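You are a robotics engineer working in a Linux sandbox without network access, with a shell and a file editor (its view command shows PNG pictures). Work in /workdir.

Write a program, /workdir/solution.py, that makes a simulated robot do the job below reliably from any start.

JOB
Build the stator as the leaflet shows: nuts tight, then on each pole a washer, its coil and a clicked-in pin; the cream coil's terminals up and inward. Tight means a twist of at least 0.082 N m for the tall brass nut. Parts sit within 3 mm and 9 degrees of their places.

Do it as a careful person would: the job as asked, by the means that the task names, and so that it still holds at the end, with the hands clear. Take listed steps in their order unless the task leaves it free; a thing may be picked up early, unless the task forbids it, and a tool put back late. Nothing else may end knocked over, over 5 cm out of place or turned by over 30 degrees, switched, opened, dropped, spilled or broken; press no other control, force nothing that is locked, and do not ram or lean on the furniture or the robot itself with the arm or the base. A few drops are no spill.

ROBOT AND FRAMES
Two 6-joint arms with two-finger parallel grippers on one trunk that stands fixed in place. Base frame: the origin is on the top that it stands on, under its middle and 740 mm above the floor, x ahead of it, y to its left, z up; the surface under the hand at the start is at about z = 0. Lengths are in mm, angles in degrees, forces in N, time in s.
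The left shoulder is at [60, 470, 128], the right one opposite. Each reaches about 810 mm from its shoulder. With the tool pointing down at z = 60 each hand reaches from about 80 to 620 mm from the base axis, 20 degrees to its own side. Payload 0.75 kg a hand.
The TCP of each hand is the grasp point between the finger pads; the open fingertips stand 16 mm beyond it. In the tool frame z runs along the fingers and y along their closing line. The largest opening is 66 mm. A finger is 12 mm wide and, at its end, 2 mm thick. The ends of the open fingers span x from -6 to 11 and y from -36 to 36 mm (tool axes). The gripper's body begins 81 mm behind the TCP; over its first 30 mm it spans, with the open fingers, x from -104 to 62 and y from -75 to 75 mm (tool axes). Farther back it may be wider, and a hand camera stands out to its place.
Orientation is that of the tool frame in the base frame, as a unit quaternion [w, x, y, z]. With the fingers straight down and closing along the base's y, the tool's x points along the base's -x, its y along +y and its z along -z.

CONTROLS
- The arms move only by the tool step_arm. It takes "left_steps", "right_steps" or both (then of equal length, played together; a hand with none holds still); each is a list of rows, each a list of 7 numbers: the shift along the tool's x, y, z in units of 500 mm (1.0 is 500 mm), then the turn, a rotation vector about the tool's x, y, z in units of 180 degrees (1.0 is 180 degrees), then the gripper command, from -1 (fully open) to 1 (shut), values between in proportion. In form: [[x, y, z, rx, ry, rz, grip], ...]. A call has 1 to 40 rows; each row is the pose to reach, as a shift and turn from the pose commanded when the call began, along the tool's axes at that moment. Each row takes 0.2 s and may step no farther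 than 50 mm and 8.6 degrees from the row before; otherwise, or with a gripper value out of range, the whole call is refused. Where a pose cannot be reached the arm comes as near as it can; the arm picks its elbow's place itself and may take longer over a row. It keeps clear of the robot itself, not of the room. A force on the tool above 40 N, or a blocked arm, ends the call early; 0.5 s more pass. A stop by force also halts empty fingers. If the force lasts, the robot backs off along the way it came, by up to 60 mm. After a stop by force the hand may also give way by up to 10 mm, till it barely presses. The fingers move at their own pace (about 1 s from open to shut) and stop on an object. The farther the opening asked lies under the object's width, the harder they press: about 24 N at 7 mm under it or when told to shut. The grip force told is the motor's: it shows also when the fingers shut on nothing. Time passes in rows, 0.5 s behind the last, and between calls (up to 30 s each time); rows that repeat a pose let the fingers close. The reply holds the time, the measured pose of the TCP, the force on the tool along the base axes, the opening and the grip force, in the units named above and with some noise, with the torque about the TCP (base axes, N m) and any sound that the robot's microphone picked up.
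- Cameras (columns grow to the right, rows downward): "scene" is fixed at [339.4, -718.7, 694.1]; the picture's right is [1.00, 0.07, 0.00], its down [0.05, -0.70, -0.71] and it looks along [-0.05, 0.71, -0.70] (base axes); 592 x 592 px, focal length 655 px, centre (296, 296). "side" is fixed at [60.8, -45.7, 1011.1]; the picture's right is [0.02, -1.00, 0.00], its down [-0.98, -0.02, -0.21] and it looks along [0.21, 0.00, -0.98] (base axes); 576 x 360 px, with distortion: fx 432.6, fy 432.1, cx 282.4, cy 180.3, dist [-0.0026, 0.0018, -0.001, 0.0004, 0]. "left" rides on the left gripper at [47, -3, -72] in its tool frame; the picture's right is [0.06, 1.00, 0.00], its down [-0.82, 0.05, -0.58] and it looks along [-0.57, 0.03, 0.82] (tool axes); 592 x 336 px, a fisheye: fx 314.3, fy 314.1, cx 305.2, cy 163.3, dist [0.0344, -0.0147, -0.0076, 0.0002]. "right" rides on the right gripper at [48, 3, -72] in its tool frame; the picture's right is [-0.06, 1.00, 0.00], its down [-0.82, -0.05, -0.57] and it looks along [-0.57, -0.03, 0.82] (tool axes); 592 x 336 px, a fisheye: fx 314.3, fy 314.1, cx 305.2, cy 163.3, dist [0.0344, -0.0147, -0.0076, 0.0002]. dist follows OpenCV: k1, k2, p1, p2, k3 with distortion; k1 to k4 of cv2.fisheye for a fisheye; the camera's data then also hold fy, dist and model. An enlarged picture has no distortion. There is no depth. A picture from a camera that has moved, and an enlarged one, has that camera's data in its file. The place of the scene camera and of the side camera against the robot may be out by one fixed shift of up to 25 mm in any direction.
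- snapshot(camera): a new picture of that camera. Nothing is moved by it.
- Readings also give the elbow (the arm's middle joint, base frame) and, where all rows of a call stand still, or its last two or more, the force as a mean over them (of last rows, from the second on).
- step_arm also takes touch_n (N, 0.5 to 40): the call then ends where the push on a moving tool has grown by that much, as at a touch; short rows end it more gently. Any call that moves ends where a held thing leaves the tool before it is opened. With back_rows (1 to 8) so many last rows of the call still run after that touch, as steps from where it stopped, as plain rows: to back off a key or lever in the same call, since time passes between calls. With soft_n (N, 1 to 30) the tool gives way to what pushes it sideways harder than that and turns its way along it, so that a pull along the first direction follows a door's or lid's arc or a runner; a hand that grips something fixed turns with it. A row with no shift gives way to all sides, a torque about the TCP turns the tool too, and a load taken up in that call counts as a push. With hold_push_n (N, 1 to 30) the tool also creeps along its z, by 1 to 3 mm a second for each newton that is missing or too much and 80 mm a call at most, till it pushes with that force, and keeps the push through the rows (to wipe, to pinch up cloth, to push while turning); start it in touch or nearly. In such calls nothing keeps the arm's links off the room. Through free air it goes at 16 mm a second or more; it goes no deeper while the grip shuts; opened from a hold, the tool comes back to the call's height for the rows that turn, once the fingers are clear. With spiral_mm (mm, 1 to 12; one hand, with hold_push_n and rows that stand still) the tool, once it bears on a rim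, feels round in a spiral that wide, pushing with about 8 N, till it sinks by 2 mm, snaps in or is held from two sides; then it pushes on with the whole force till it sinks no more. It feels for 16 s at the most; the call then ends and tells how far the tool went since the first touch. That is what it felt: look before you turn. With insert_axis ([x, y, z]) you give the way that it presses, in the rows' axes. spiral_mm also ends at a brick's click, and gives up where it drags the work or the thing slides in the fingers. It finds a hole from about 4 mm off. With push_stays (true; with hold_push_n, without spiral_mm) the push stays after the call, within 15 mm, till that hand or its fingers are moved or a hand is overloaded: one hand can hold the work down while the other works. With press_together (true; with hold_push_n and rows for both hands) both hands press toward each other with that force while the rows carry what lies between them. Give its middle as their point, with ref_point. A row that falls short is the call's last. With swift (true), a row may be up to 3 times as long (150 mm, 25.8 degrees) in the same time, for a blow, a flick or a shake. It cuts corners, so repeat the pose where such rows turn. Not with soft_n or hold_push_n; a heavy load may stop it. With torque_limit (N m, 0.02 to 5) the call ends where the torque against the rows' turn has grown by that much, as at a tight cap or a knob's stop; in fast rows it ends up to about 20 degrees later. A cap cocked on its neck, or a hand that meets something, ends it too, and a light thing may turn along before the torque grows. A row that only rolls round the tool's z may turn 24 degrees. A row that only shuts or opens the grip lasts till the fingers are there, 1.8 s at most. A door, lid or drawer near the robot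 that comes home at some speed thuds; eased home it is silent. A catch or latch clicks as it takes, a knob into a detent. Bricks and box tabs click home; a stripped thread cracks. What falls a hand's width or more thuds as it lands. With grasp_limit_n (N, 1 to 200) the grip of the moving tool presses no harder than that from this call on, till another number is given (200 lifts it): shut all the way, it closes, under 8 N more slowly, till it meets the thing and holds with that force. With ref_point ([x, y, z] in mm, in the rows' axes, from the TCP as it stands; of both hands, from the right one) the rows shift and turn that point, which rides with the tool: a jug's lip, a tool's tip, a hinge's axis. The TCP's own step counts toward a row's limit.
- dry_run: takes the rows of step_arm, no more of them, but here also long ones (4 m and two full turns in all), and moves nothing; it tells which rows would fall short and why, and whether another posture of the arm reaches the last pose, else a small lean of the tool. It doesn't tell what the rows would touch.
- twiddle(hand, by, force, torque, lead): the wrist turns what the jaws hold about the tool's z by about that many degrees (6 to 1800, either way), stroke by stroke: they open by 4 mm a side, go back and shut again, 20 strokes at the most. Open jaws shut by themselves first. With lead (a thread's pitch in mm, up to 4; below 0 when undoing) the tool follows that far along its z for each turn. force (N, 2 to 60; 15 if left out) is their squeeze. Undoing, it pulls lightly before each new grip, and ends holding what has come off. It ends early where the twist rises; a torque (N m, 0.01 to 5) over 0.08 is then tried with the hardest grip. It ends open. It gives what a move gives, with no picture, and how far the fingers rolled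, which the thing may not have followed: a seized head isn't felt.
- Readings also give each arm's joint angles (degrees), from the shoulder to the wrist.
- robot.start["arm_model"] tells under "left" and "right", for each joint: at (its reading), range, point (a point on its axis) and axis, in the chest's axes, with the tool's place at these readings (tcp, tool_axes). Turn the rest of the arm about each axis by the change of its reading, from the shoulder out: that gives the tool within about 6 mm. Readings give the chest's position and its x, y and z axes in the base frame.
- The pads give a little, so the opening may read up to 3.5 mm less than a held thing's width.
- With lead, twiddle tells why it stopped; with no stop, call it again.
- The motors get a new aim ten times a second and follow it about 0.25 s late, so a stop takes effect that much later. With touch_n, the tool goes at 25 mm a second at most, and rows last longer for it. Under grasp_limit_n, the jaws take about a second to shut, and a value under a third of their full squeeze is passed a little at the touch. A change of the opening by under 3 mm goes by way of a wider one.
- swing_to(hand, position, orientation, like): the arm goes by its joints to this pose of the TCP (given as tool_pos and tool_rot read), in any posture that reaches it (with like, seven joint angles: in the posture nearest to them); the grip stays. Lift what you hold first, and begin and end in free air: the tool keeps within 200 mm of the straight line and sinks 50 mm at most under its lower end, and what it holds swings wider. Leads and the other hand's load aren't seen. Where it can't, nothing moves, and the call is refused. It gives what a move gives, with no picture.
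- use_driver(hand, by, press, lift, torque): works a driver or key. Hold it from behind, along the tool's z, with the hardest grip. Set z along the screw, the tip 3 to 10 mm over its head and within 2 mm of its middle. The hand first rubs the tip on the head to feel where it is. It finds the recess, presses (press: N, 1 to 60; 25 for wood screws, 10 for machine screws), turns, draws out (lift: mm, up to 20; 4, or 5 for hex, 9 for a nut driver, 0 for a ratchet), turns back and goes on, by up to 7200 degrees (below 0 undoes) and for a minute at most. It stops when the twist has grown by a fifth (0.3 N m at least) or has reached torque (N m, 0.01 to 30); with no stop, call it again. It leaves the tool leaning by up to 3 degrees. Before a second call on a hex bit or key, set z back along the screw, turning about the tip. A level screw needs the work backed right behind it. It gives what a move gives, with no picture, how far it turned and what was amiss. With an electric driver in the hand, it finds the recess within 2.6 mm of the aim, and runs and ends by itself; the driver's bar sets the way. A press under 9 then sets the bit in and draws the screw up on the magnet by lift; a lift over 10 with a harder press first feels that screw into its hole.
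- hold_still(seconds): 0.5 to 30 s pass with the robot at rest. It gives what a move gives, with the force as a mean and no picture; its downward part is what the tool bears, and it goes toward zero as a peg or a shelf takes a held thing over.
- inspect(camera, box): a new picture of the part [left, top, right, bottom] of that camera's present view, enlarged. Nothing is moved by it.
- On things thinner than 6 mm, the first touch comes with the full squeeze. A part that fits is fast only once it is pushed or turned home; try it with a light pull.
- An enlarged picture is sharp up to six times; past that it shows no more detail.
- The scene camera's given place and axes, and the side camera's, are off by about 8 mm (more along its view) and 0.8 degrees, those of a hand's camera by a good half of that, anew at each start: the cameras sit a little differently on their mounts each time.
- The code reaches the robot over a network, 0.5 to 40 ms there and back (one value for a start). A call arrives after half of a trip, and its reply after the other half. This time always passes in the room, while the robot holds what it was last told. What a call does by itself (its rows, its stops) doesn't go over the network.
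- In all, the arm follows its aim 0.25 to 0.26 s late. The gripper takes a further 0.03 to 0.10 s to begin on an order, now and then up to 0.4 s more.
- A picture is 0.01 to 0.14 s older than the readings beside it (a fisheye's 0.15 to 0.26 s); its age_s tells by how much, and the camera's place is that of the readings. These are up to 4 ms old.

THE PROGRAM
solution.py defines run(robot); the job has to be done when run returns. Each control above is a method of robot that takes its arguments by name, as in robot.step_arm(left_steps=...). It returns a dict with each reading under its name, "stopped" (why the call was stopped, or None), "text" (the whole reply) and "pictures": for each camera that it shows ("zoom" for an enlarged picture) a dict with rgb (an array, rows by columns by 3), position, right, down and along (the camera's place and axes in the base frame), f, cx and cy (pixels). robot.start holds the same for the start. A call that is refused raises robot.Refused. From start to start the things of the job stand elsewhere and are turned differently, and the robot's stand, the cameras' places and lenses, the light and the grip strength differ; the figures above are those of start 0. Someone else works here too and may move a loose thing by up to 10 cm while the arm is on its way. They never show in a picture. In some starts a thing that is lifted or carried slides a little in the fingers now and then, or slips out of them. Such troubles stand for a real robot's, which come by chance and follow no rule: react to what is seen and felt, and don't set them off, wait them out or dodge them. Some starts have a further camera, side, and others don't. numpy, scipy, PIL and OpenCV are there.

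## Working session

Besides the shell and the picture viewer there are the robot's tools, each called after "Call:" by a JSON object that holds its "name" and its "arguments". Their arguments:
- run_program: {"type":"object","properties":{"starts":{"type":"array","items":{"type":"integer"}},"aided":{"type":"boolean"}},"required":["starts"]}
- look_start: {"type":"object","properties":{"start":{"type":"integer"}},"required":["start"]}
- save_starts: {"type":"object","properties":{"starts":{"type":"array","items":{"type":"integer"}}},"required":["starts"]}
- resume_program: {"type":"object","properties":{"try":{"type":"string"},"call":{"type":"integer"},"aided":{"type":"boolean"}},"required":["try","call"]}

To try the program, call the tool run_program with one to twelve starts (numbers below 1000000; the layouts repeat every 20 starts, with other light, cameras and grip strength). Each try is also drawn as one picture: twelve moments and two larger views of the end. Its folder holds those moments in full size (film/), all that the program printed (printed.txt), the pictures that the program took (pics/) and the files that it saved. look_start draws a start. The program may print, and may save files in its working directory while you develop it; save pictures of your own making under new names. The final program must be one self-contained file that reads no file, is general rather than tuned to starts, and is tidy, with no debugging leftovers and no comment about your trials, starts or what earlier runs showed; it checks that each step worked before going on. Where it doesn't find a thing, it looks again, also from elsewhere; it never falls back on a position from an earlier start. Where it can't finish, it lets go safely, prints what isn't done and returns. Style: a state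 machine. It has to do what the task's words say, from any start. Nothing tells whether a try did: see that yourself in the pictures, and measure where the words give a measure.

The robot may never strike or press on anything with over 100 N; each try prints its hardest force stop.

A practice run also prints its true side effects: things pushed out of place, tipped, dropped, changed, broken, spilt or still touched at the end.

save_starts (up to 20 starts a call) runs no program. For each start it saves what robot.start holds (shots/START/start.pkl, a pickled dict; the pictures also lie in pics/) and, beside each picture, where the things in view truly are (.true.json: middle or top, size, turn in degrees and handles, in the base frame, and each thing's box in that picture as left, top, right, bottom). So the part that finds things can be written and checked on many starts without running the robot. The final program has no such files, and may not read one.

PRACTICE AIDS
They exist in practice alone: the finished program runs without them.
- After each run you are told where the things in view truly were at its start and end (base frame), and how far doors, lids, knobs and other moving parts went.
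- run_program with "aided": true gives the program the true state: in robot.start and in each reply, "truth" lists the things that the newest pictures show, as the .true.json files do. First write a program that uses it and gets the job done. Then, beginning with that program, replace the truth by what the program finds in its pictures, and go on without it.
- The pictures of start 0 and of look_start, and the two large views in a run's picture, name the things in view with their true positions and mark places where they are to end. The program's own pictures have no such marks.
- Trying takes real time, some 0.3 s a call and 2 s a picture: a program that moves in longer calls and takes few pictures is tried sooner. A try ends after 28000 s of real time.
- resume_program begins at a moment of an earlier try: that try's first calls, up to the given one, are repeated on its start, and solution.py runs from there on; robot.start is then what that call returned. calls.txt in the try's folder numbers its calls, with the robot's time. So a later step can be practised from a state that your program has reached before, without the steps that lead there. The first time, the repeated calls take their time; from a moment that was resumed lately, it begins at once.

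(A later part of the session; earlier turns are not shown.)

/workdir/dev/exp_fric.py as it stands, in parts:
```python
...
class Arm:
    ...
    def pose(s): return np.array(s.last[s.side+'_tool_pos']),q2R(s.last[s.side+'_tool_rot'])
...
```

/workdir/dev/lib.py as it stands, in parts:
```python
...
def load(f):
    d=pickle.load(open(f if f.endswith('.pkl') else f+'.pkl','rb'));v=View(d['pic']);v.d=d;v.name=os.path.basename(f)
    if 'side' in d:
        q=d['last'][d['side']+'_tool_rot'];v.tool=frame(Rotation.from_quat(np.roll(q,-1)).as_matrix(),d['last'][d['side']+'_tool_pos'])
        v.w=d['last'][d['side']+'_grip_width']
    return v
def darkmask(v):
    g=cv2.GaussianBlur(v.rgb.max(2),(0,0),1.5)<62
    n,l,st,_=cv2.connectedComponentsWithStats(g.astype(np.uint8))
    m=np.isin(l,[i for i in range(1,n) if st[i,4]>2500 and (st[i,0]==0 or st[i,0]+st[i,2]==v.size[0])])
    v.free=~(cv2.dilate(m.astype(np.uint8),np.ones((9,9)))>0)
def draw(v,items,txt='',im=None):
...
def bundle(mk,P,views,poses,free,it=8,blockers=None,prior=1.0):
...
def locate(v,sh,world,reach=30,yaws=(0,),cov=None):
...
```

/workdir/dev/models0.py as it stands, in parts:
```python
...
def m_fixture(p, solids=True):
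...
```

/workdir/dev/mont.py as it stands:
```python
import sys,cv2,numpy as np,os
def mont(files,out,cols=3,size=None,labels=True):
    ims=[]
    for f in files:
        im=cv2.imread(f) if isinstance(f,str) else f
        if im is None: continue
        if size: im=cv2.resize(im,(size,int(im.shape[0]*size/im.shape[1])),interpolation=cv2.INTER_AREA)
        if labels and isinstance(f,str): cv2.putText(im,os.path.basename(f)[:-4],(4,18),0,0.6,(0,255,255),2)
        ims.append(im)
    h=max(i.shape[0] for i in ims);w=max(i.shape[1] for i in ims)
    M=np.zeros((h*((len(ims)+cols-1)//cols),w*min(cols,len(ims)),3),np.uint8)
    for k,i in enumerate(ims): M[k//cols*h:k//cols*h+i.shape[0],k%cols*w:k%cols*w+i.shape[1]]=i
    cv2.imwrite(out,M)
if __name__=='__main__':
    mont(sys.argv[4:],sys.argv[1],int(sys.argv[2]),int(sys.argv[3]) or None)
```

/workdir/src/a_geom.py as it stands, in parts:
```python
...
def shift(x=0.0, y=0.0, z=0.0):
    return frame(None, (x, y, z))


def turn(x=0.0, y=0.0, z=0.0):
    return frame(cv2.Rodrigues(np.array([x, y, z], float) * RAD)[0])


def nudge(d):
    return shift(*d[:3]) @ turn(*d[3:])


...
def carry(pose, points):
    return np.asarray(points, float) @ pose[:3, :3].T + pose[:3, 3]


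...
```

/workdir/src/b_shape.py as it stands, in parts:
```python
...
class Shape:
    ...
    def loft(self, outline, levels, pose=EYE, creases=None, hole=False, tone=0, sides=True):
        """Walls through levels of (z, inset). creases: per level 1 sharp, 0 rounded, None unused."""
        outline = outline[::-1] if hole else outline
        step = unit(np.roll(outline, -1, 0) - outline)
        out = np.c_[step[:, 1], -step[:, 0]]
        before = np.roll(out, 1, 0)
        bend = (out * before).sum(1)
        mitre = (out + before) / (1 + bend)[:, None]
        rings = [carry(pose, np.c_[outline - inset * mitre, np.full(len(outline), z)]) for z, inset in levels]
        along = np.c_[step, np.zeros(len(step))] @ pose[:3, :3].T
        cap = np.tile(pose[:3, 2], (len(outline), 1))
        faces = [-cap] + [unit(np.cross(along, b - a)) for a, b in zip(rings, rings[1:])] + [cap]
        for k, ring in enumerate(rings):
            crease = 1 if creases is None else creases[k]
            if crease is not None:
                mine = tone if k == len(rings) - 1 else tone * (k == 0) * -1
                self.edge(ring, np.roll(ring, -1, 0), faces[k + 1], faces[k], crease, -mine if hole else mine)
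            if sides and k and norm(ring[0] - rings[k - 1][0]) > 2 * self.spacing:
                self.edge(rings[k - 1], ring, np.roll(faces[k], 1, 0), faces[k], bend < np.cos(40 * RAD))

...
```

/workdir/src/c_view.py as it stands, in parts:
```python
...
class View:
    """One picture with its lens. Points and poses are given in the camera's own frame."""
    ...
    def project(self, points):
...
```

View /workdir/pics/a.png

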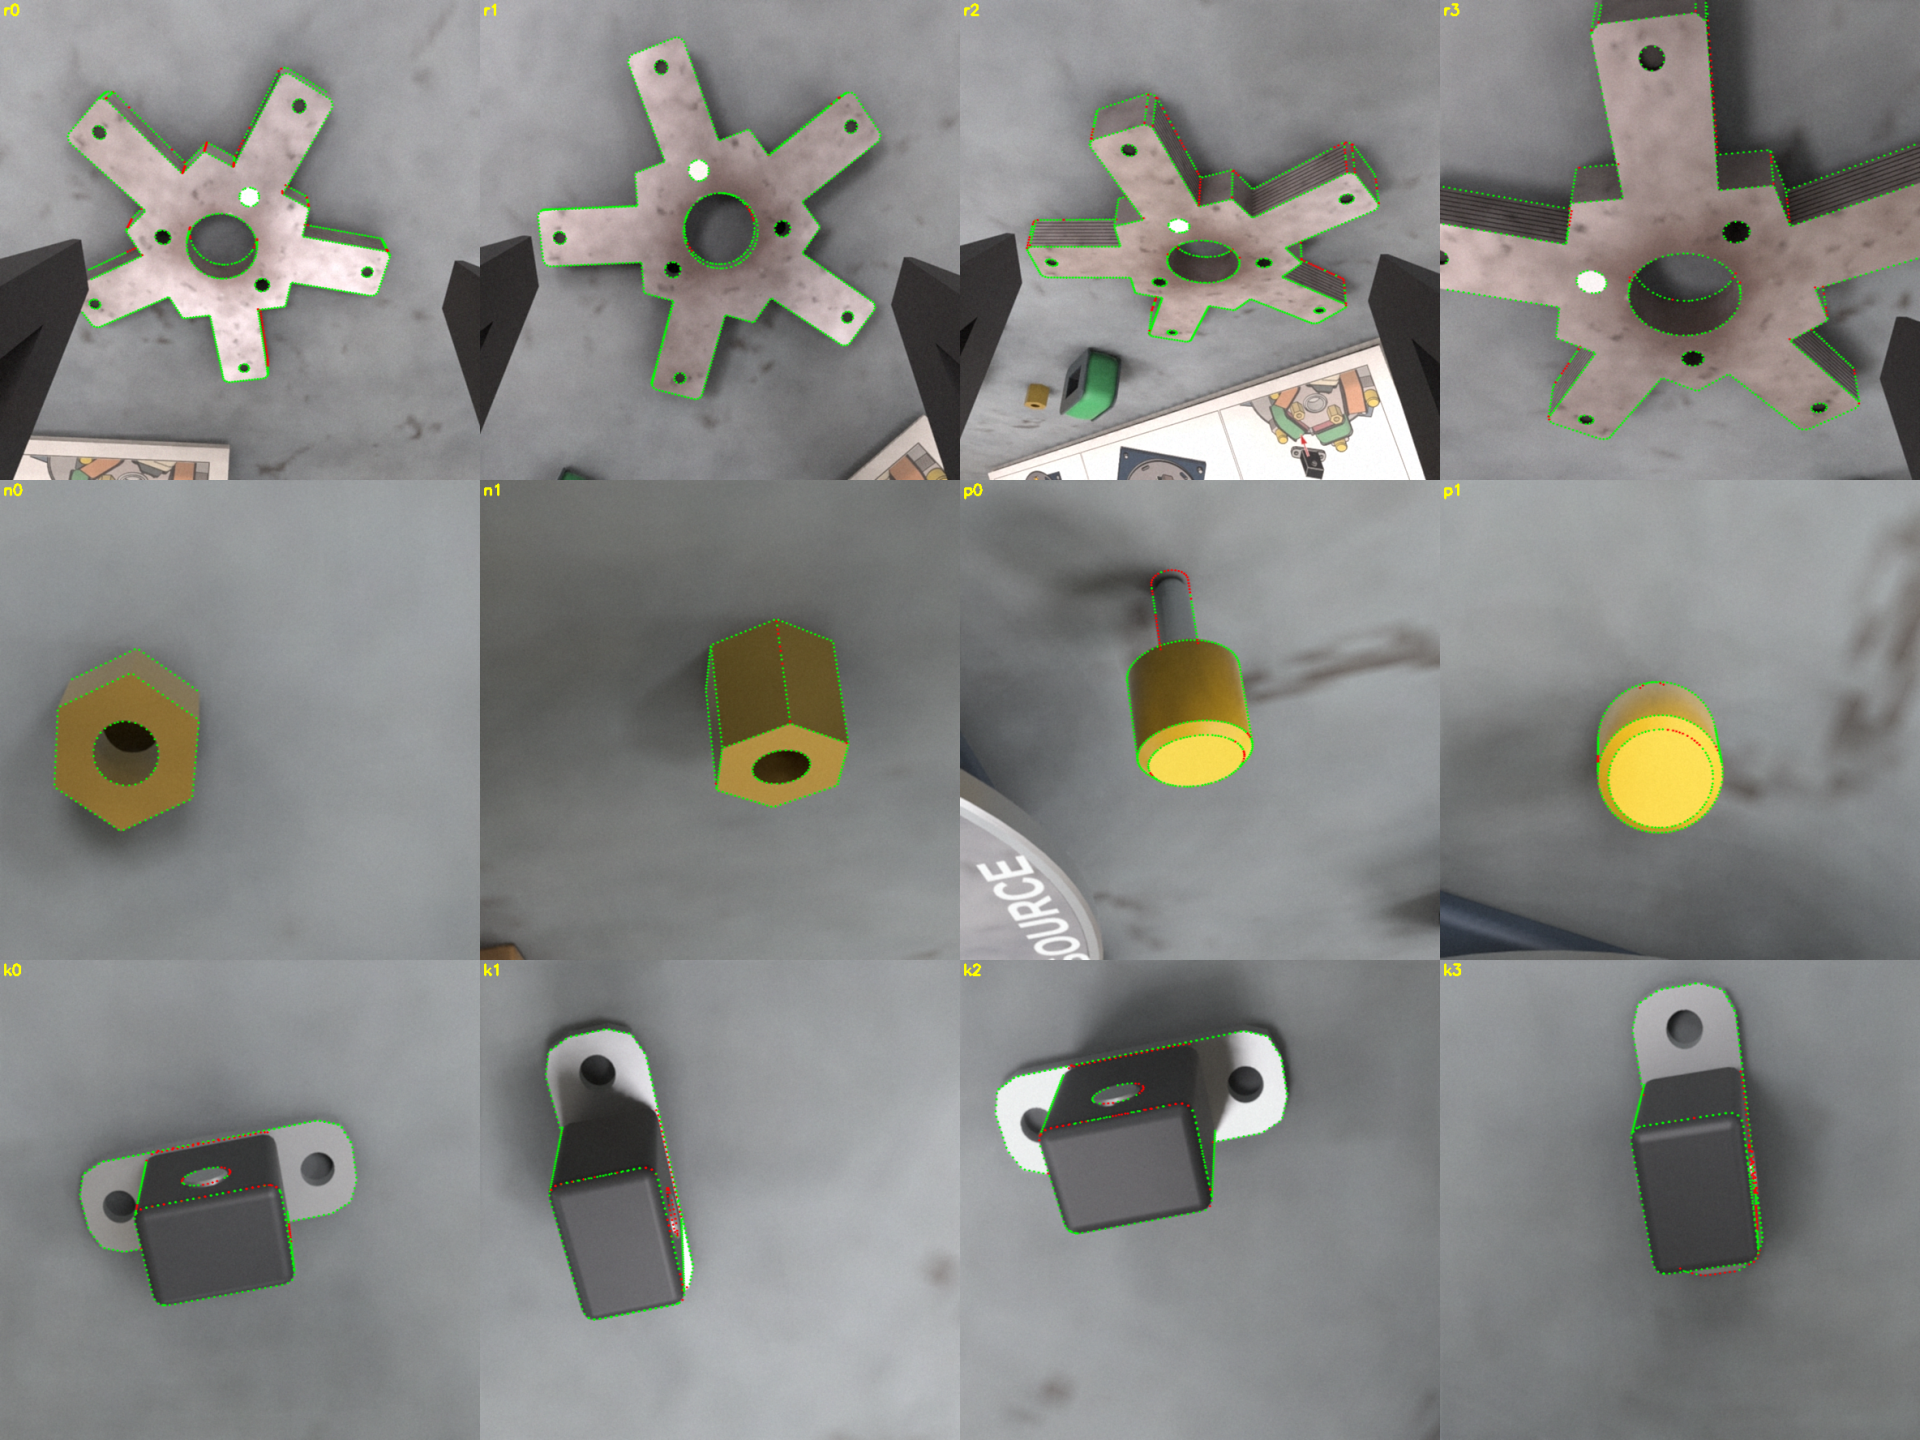

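View /workdir/pics/b.png

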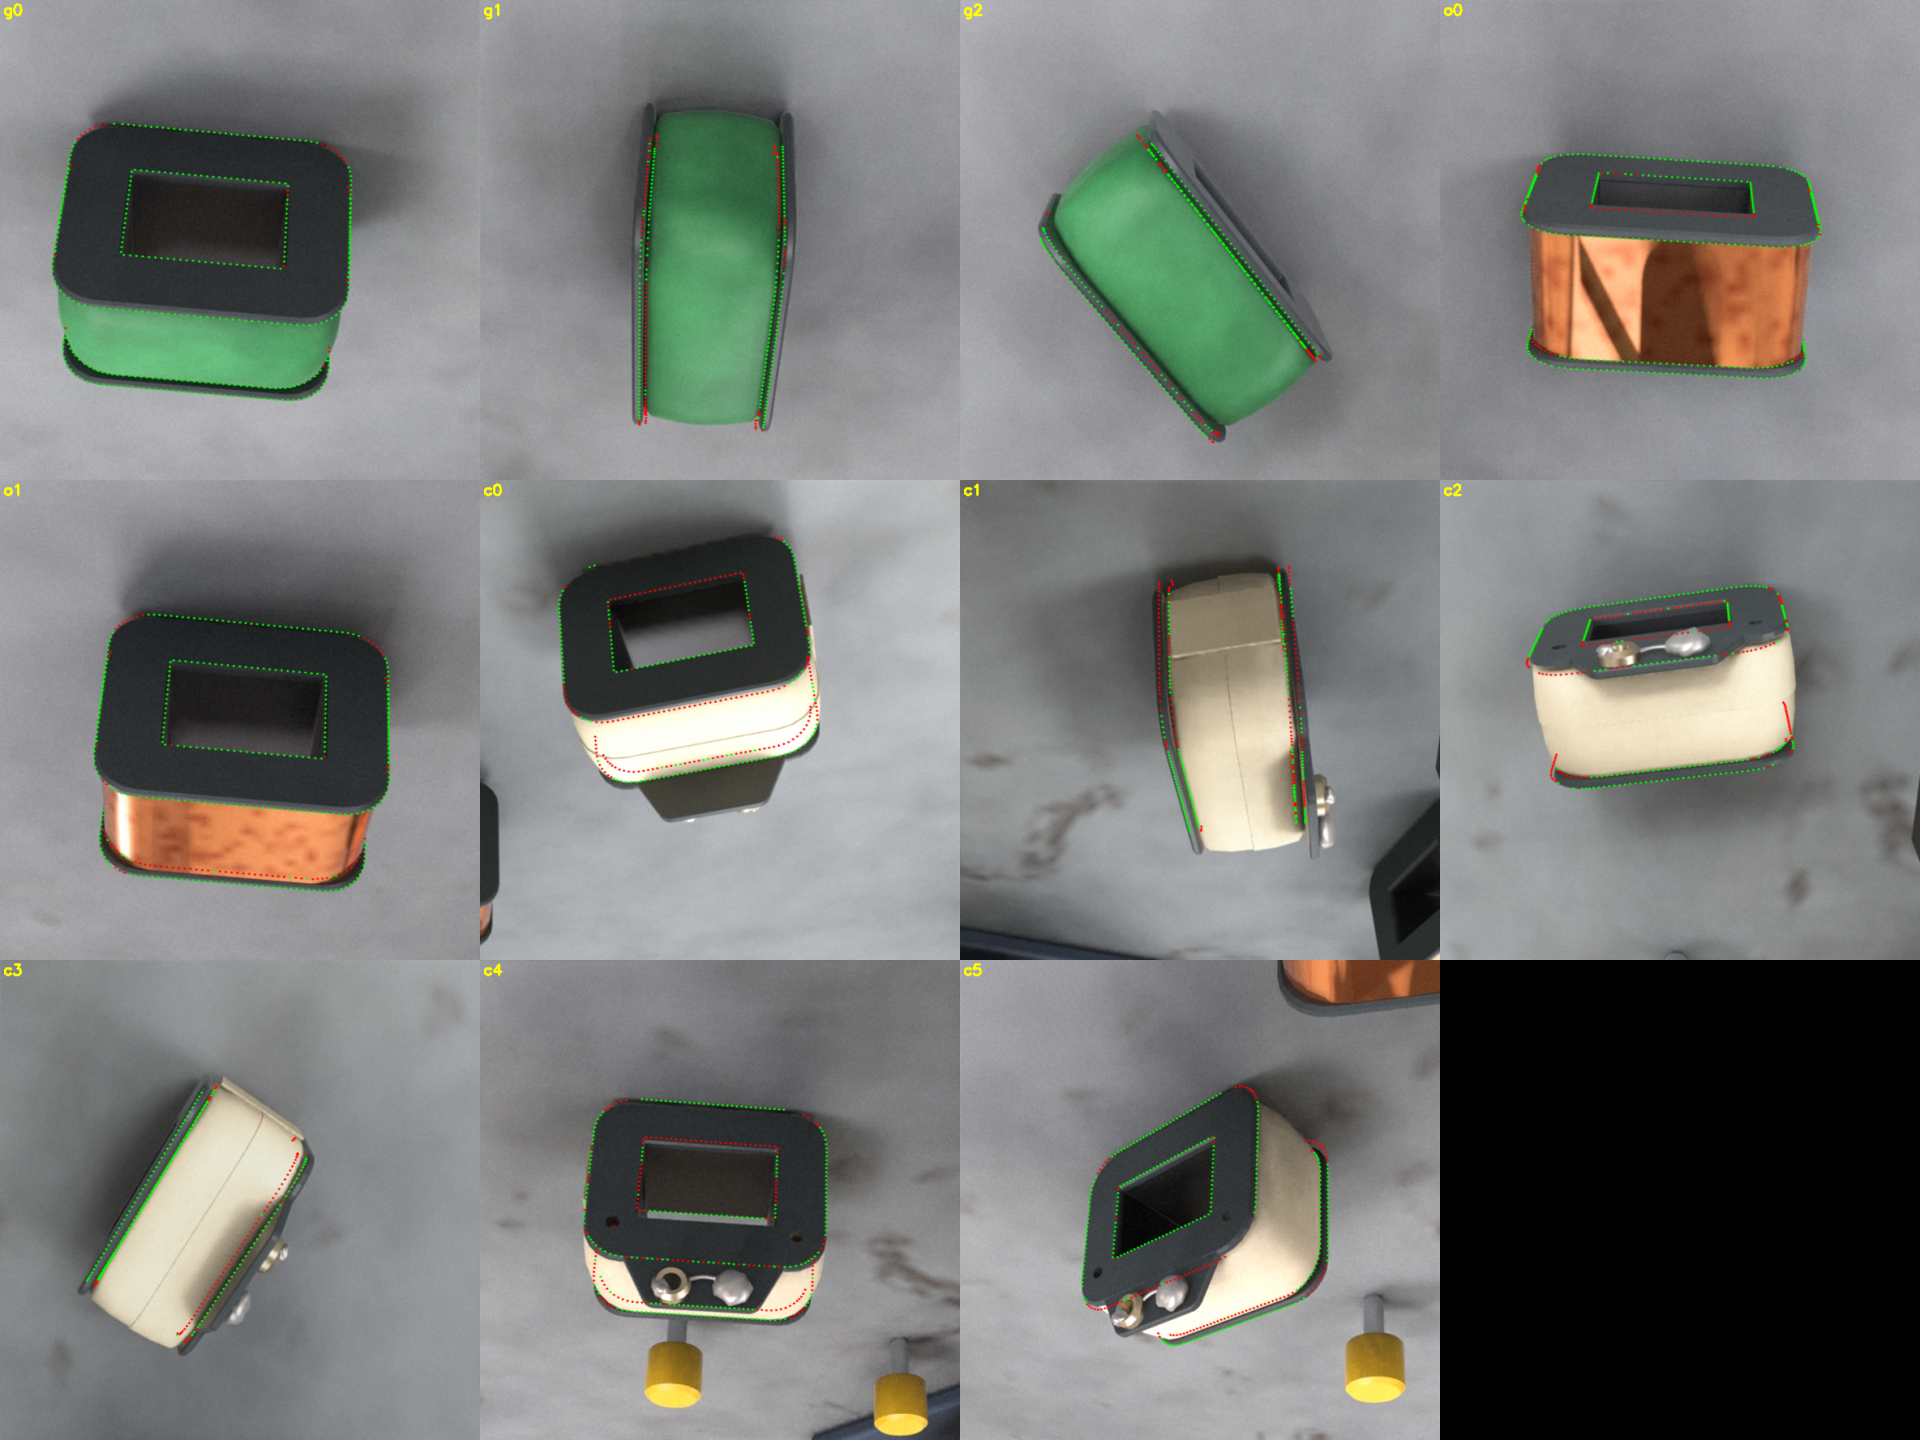

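```bash
cd /workdir; cat > dev/t2.py <<'EOF'
exec(open('/workdir/dev/lib.py').read())
R='runs/005_start0/'
out=[]
for n,b in (('g0',(40,130,450,540)),('g1',(100,110,540,550)),('c4',(100,130,460,490)),('c1',(130,70,560,500)),('o1',(90,130,500,540)),('w1',(80,60,520,500))):
    im=cv2.imread(R+n+'.png')[b[1]:b[3],b[0]:b[2]];im=cv2.resize(im,(640,640),interpolation=cv2.INTER_CUBIC)
    out.append((255*(im/255.)**0.5).astype(np.uint8))
mont(out,'pics/a.png',3)
out=[]
V=[load(R+n) for n in ('f0','f3','f4','f5','f6','f7')]+[load('runs/006_start1/dith0'),load('runs/006_start4/dith0')]
for v in V: darkmask(v)
sh=m_fixture(P_fixture)
F=[locate(v,sh,shift(355,-35,0),50,(-8,0,8)) for v in V]
for v,f in zip(V,F): out.append(draw(v,[(sh,f.pose)],v.name));print(gap(EYE,v.pose@f.pose),f.quality)
mont(out,'pics/b.png',4,480)
EOF
python3 dev/t2.py
```

```text
[355.27 -44.65 -19.1    0.07  -1.37   3.36] 0.5657550232711119
[361.2  -43.85  -4.13  -0.73  -3.71   6.32] 0.4766342577443711
[355.32 -40.01 -11.37  -1.69  -4.75   6.25] 0.4566020777002539
[353.89 -44.44 -10.87  -1.97  -4.18   0.66] 0.48949397375834386
[345.81 -46.5   -5.06   1.74  -0.62   5.39] 0.5078490419303885
[353.25 -56.17  -5.75  -3.65   0.18   6.14] 0.5409217418917949
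[352.73 -41.51 -18.85   0.23   1.58  -6.69] 0.5646776716226574
[350.7  -30.47 -14.04   1.7    0.35  -5.79] 0.5775192529757195
```

View /workdir/pics/a.png

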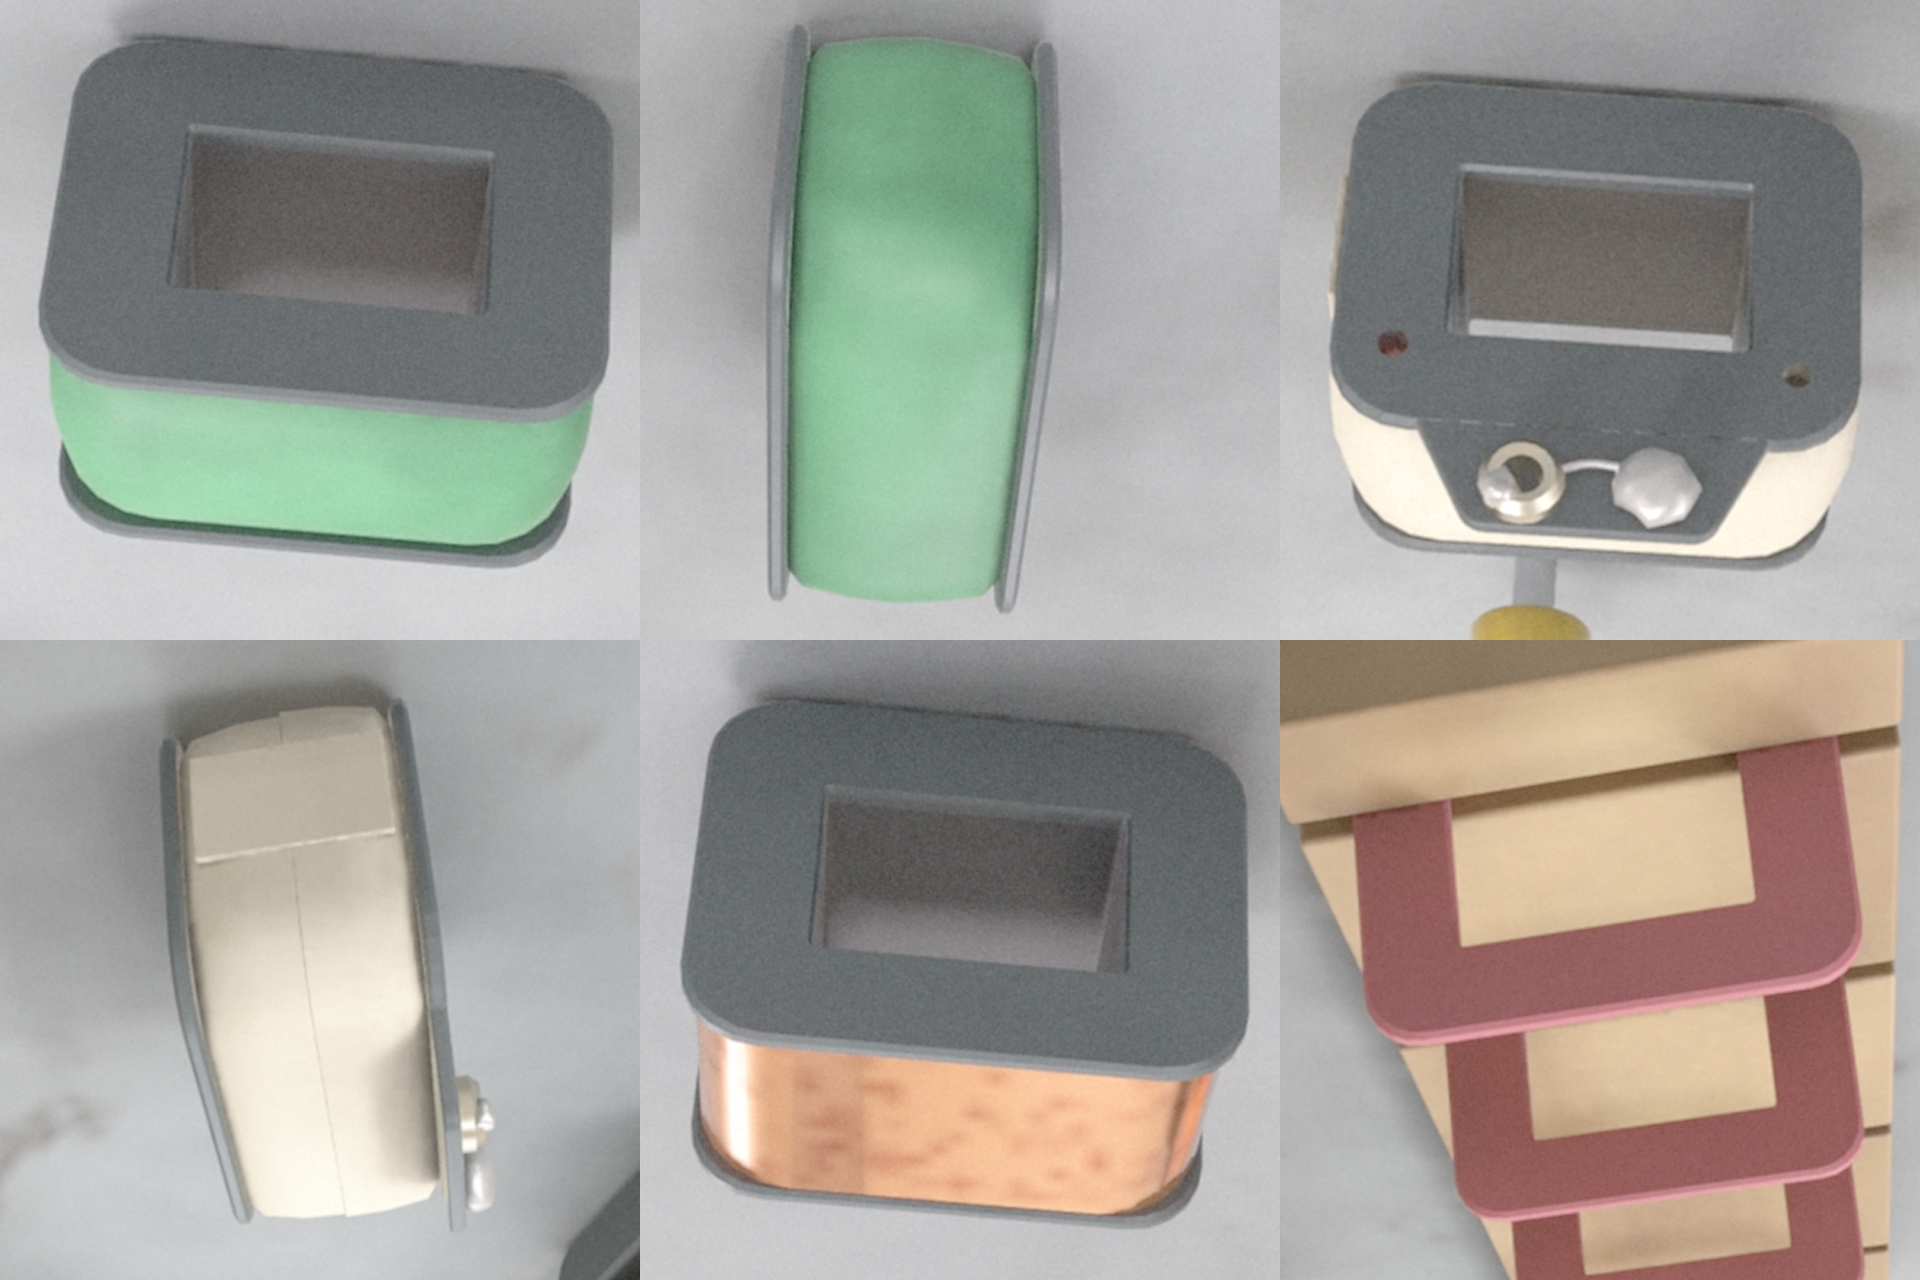

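View /workdir/pics/b.png

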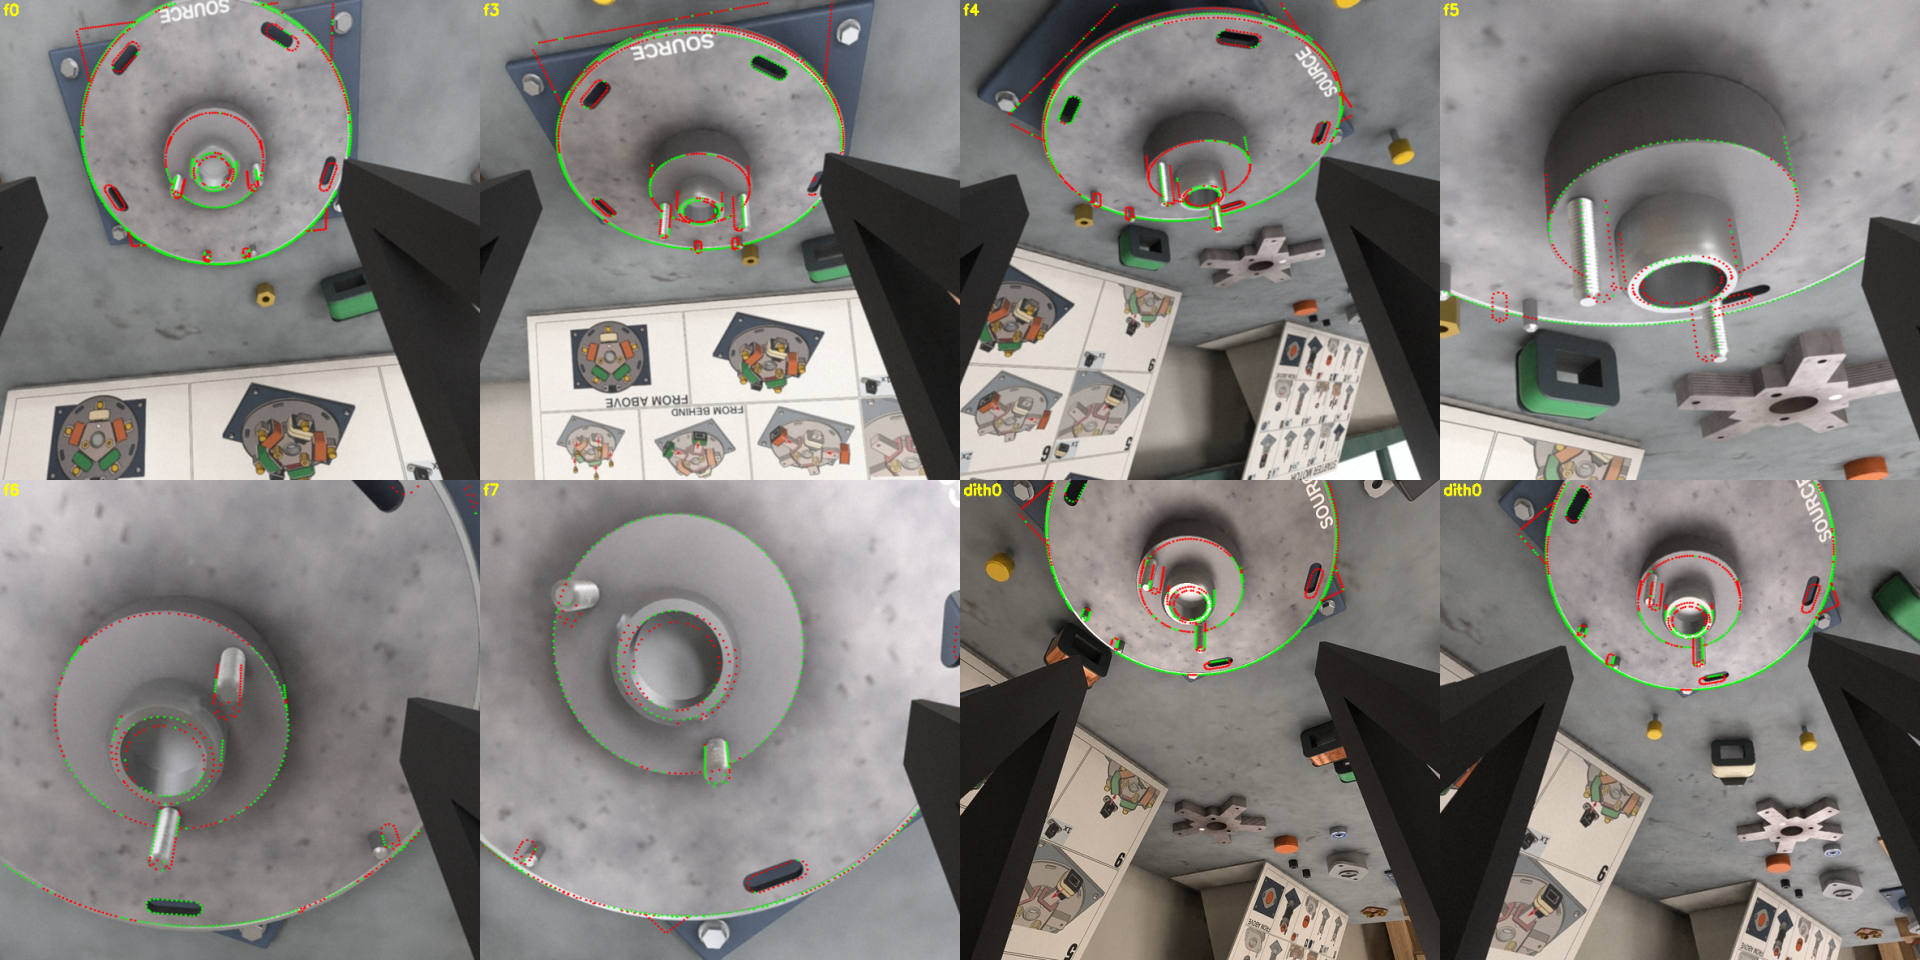

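```bash
cd /workdir; cat > dev/t3.py <<'EOF'
exec(open('/workdir/dev/lib.py').read())
import json
from scipy.optimize import least_squares
R='runs/005_start0/'
def loadpng(f):
    d=json.load(open(f+'.json'));d['rgb']=cv2.imread(f+'.png')[:,:,::-1];v=View(d);v.name=os.path.basename(f);return v
V=[load(R+n) for n in ('f0','f3','f4')]+[loadpng('runs/002_start0/pics/005_zoom')]
O=[dict(s2=(341,42),S2=(154,73),s1=(404,210),S1=(145,245),D=(256,318),d=(311,311),T=(216,236),t=(319,222),h=(263,207),bmm=(86,84),bmp=(422,29),bpm=(147,288),cmm=(61,63)),
dict(s2=(356,84),S2=(144,117),S1=(155,255),D=(267,307),d=(320,303),T=(227,289),t=(329,279),h=(272,259),bmm=(65,104),bmp=(455,41),cmm=(33,77)),
dict(S2=(342,48),S1=(136,134),s2=(443,163),D=(166,251),d=(212,269),T=(252,248),t=(319,282),h=(298,243),bpm=(59,126)),
dict(s2=(127,156),S2=(111,337),s1=(367,117),S1=(361,414),d=(514,214),D=(516,284),t=(328,117),T=(324,216),h=(302,181),bmm=(103,470),bpm=(467,493),cmm=(67,503),cpm=(503,531),cmp=(108,106),cpp=(495,127))]
P=dict(P_fixture,bo=60,zbo=10,bo2=60);names='zp a1 a2 rs zh zs xd yd zd hb hb2 bo bo2 zbo rst'.split()
def pts(P):
    pol=lambda r,a,z:[r*np.cos(a*RAD),r*np.sin(a*RAD),z]
    d=dict(s1=pol(P['rs'],P['a1'],P['zp']),S1=pol(P['rs'],-P['a1'],P['zp']),s2=pol(P['rs'],P['a2'],P['zp']),S2=pol(P['rs'],-P['a2'],P['zp']),d=[P['xd'],P['yd'],P['zd']],D=[P['xd'],-P['yd'],P['zd']],t=pol(P['rst'],72,P['zs']),T=pol(P['rst'],-72,P['zs']),h=[0,0,P['zh']])
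    for a,x in(('m',-1),('p',1)):
        for b,y in(('m',-1),('p',1)):
            d['b'+a+b]=[x*P['bo'],y*P['bo2'],P['zbo']];d['c'+a+b]=[x*P['hb'],y*P['hb2'],P['tb']]
    return d
T0=[inv(v.pose)@shift(355,-40,0)@turn(z=5) for v in V]
def res(x):
    Q=dict(P,**dict(zip(names,x)));d=pts(Q);r=[]
    for i,(v,o) in enumerate(zip(V,O)):
        T=T0[i]@nudge(x[len(names)+6*i:][:6]);r+=[(v.project(carry(T,[d[k] for k in o]))-np.array(list(o.values()))).ravel()]
    r.append([x[len(names)+18+2]/3]);return np.concatenate(r)
s=least_squares(res,np.r_[[P[n] for n in names],np.zeros(24)]);print(dict(zip(names,s.x.round(1).tolist())),s.fun.std())
P.update(zip(names,s.x));T=[T0[i]@nudge(s.x[len(names)+6*i:][:6]) for i in range(4)]
k=P['rs']/69;P.update(R=78*k,Rb=27*k,zb=P['zp']+15,Rh=12.4,Rt=11,Ri=9,sl=8)
for v in V[:3]:darkmask(v)
free='R tp a1 a2 rs sw sl Rb zb Rh zh Rt Ri zs xd yd zd hb hb2 tb rst'.split()
P,T=bundle(m_fixture,P,V,T,[f for f in free if f!='rs'],10)
sh=m_fixture(P)
V2=[load(R+n) for n in ('f5','f6','f7')]+[load('runs/006_start1/dith0'),load('runs/006_start4/dith0')]
for v in V2: darkmask(v)
T+=[locate(v,sh,shift(355,-35,0),50,(-8,0,6)).pose for v in V2];V+=V2
P,T=bundle(m_fixture,P,V,T,[f for f in free if f!='rs']+'cp ch Rs cs Rd cd'.split(),8)
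sh=m_fixture(P);out=[]
for v,f in zip(V,T): out.append(draw(v,[(sh,f)],v.name));print(gap(EYE,v.pose@f))
mont(out,'pics/b.png',3);print({k:round(float(v),2) for k,v in P.items()})
EOF
python3 dev/t3.py
```

```text
{'zp': 26.3, 'a1': 72.0, 'a2': 144.0, 'rs': 60.1, 'zh': 53.7, 'zs': 60.4, 'xd': 59.1, 'yd': 13.2, 'zd': 33.4, 'hb': 57.1, 'hb2': 77.2, 'bo': 47.8, 'bo2': 68.4, 'zbo': 9.9, 'rst': 20.3} 0.6376731345918353Traceback (most recent call last):
  File "/workdir/dev/t3.py", line 31, in <module>
    P,T=bundle(m_fixture,P,V,T,[f for f in free if f!='rs'],10)
        ~~~~~~^^^^^^^^^^^^^^^^^^^^^^^^^^^^^^^^^^^^^^^^^^^^^^^^^
  File "<string>", line 33, in bundle
ValueError: operands could not be broadcast together with shapes (4393,3) (4153,3) 
```

View /workdir/pics/b.png

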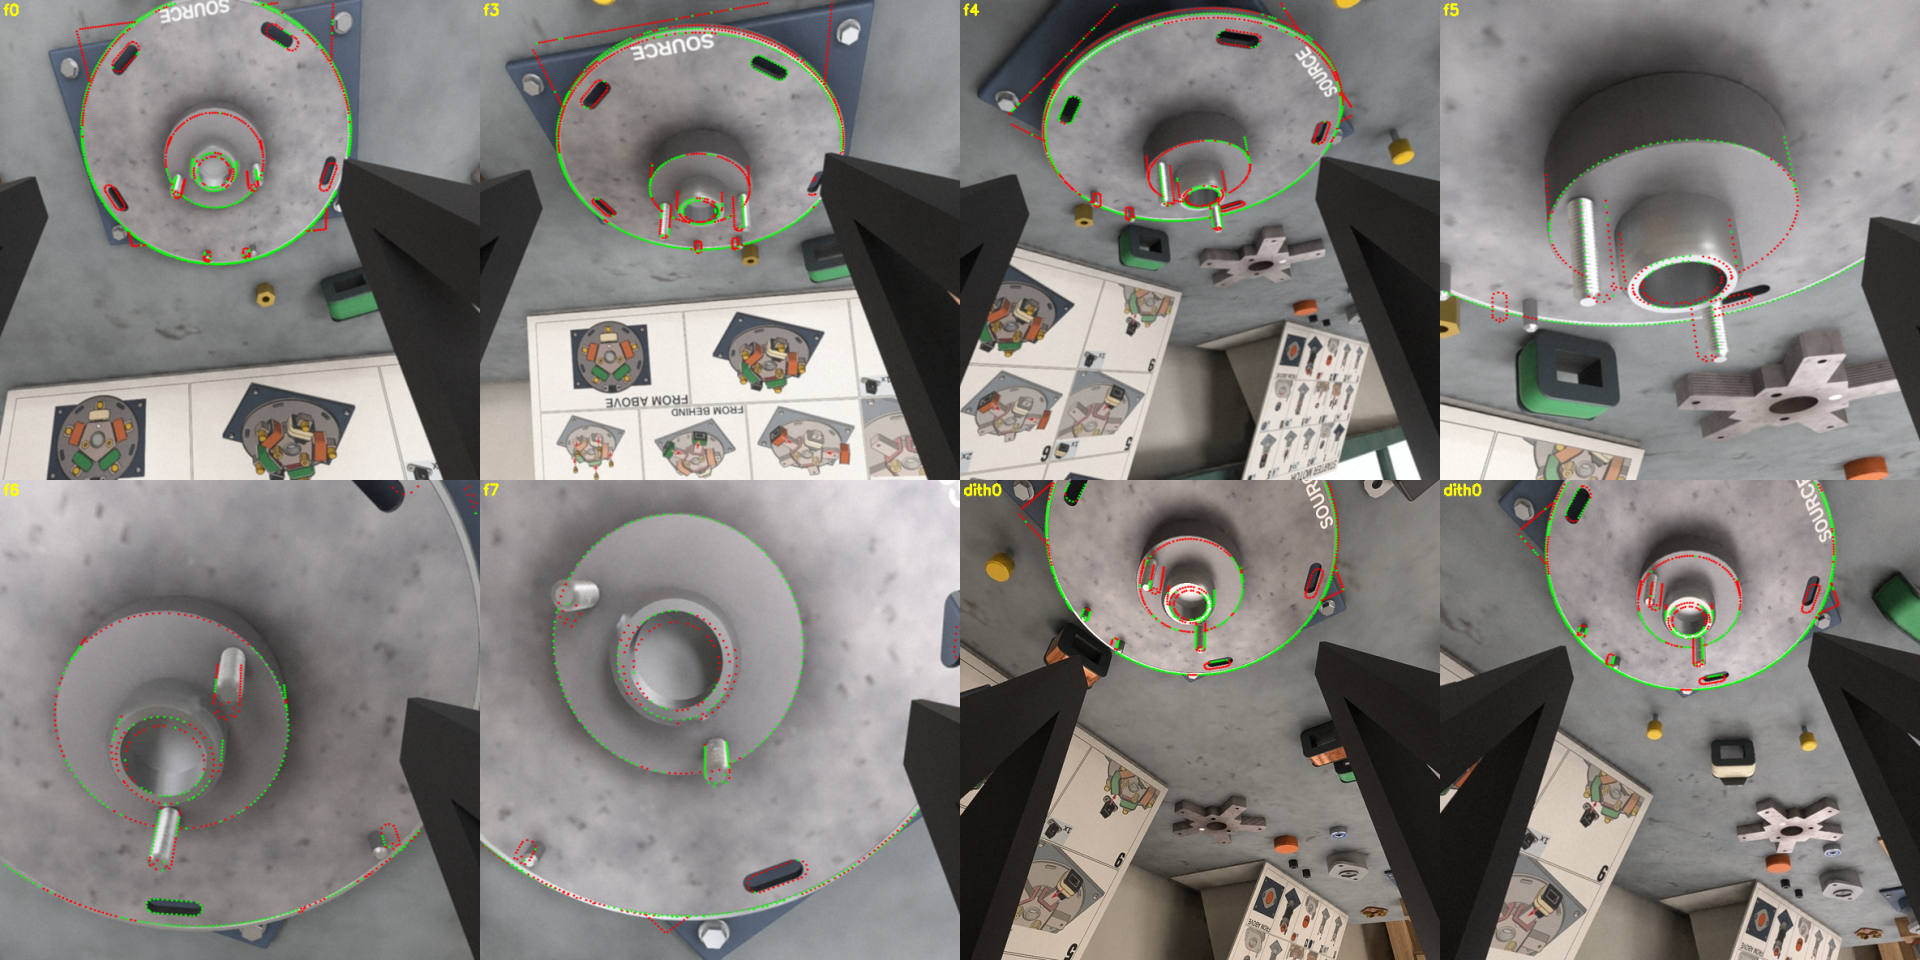

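```bash
cd /workdir; sed -i 's/> 2 \* self.spacing:/> 2.07 * self.spacing:/' src/b_shape.py; sed -i 's|r.append(\[x\[len(names)+18+2\]/3\])|r.append([(Q["rst"]-21.5)*30])|' dev/t3.py; python3 dev/t3.py
```

```text
{'zp': 27.4, 'a1': 72.0, 'a2': 144.0, 'rs': 63.6, 'zh': 56.4, 'zs': 63.5, 'xd': 62.5, 'yd': 14.0, 'zd': 34.9, 'hb': 60.4, 'hb2': 81.6, 'bo': 50.6, 'bo2': 72.4, 'zbo': 10.1, 'rst': 21.5} 0.6376731342954033Traceback (most recent call last):
  File "/workdir/dev/t3.py", line 31, in <module>
    P,T=bundle(m_fixture,P,V,T,[f for f in free if f!='rs'],10)
        ~~~~~~^^^^^^^^^^^^^^^^^^^^^^^^^^^^^^^^^^^^^^^^^^^^^^^^^
  File "<string>", line 33, in bundle
ValueError: operands could not be broadcast together with shapes (4667,3) (4666,3) 
```

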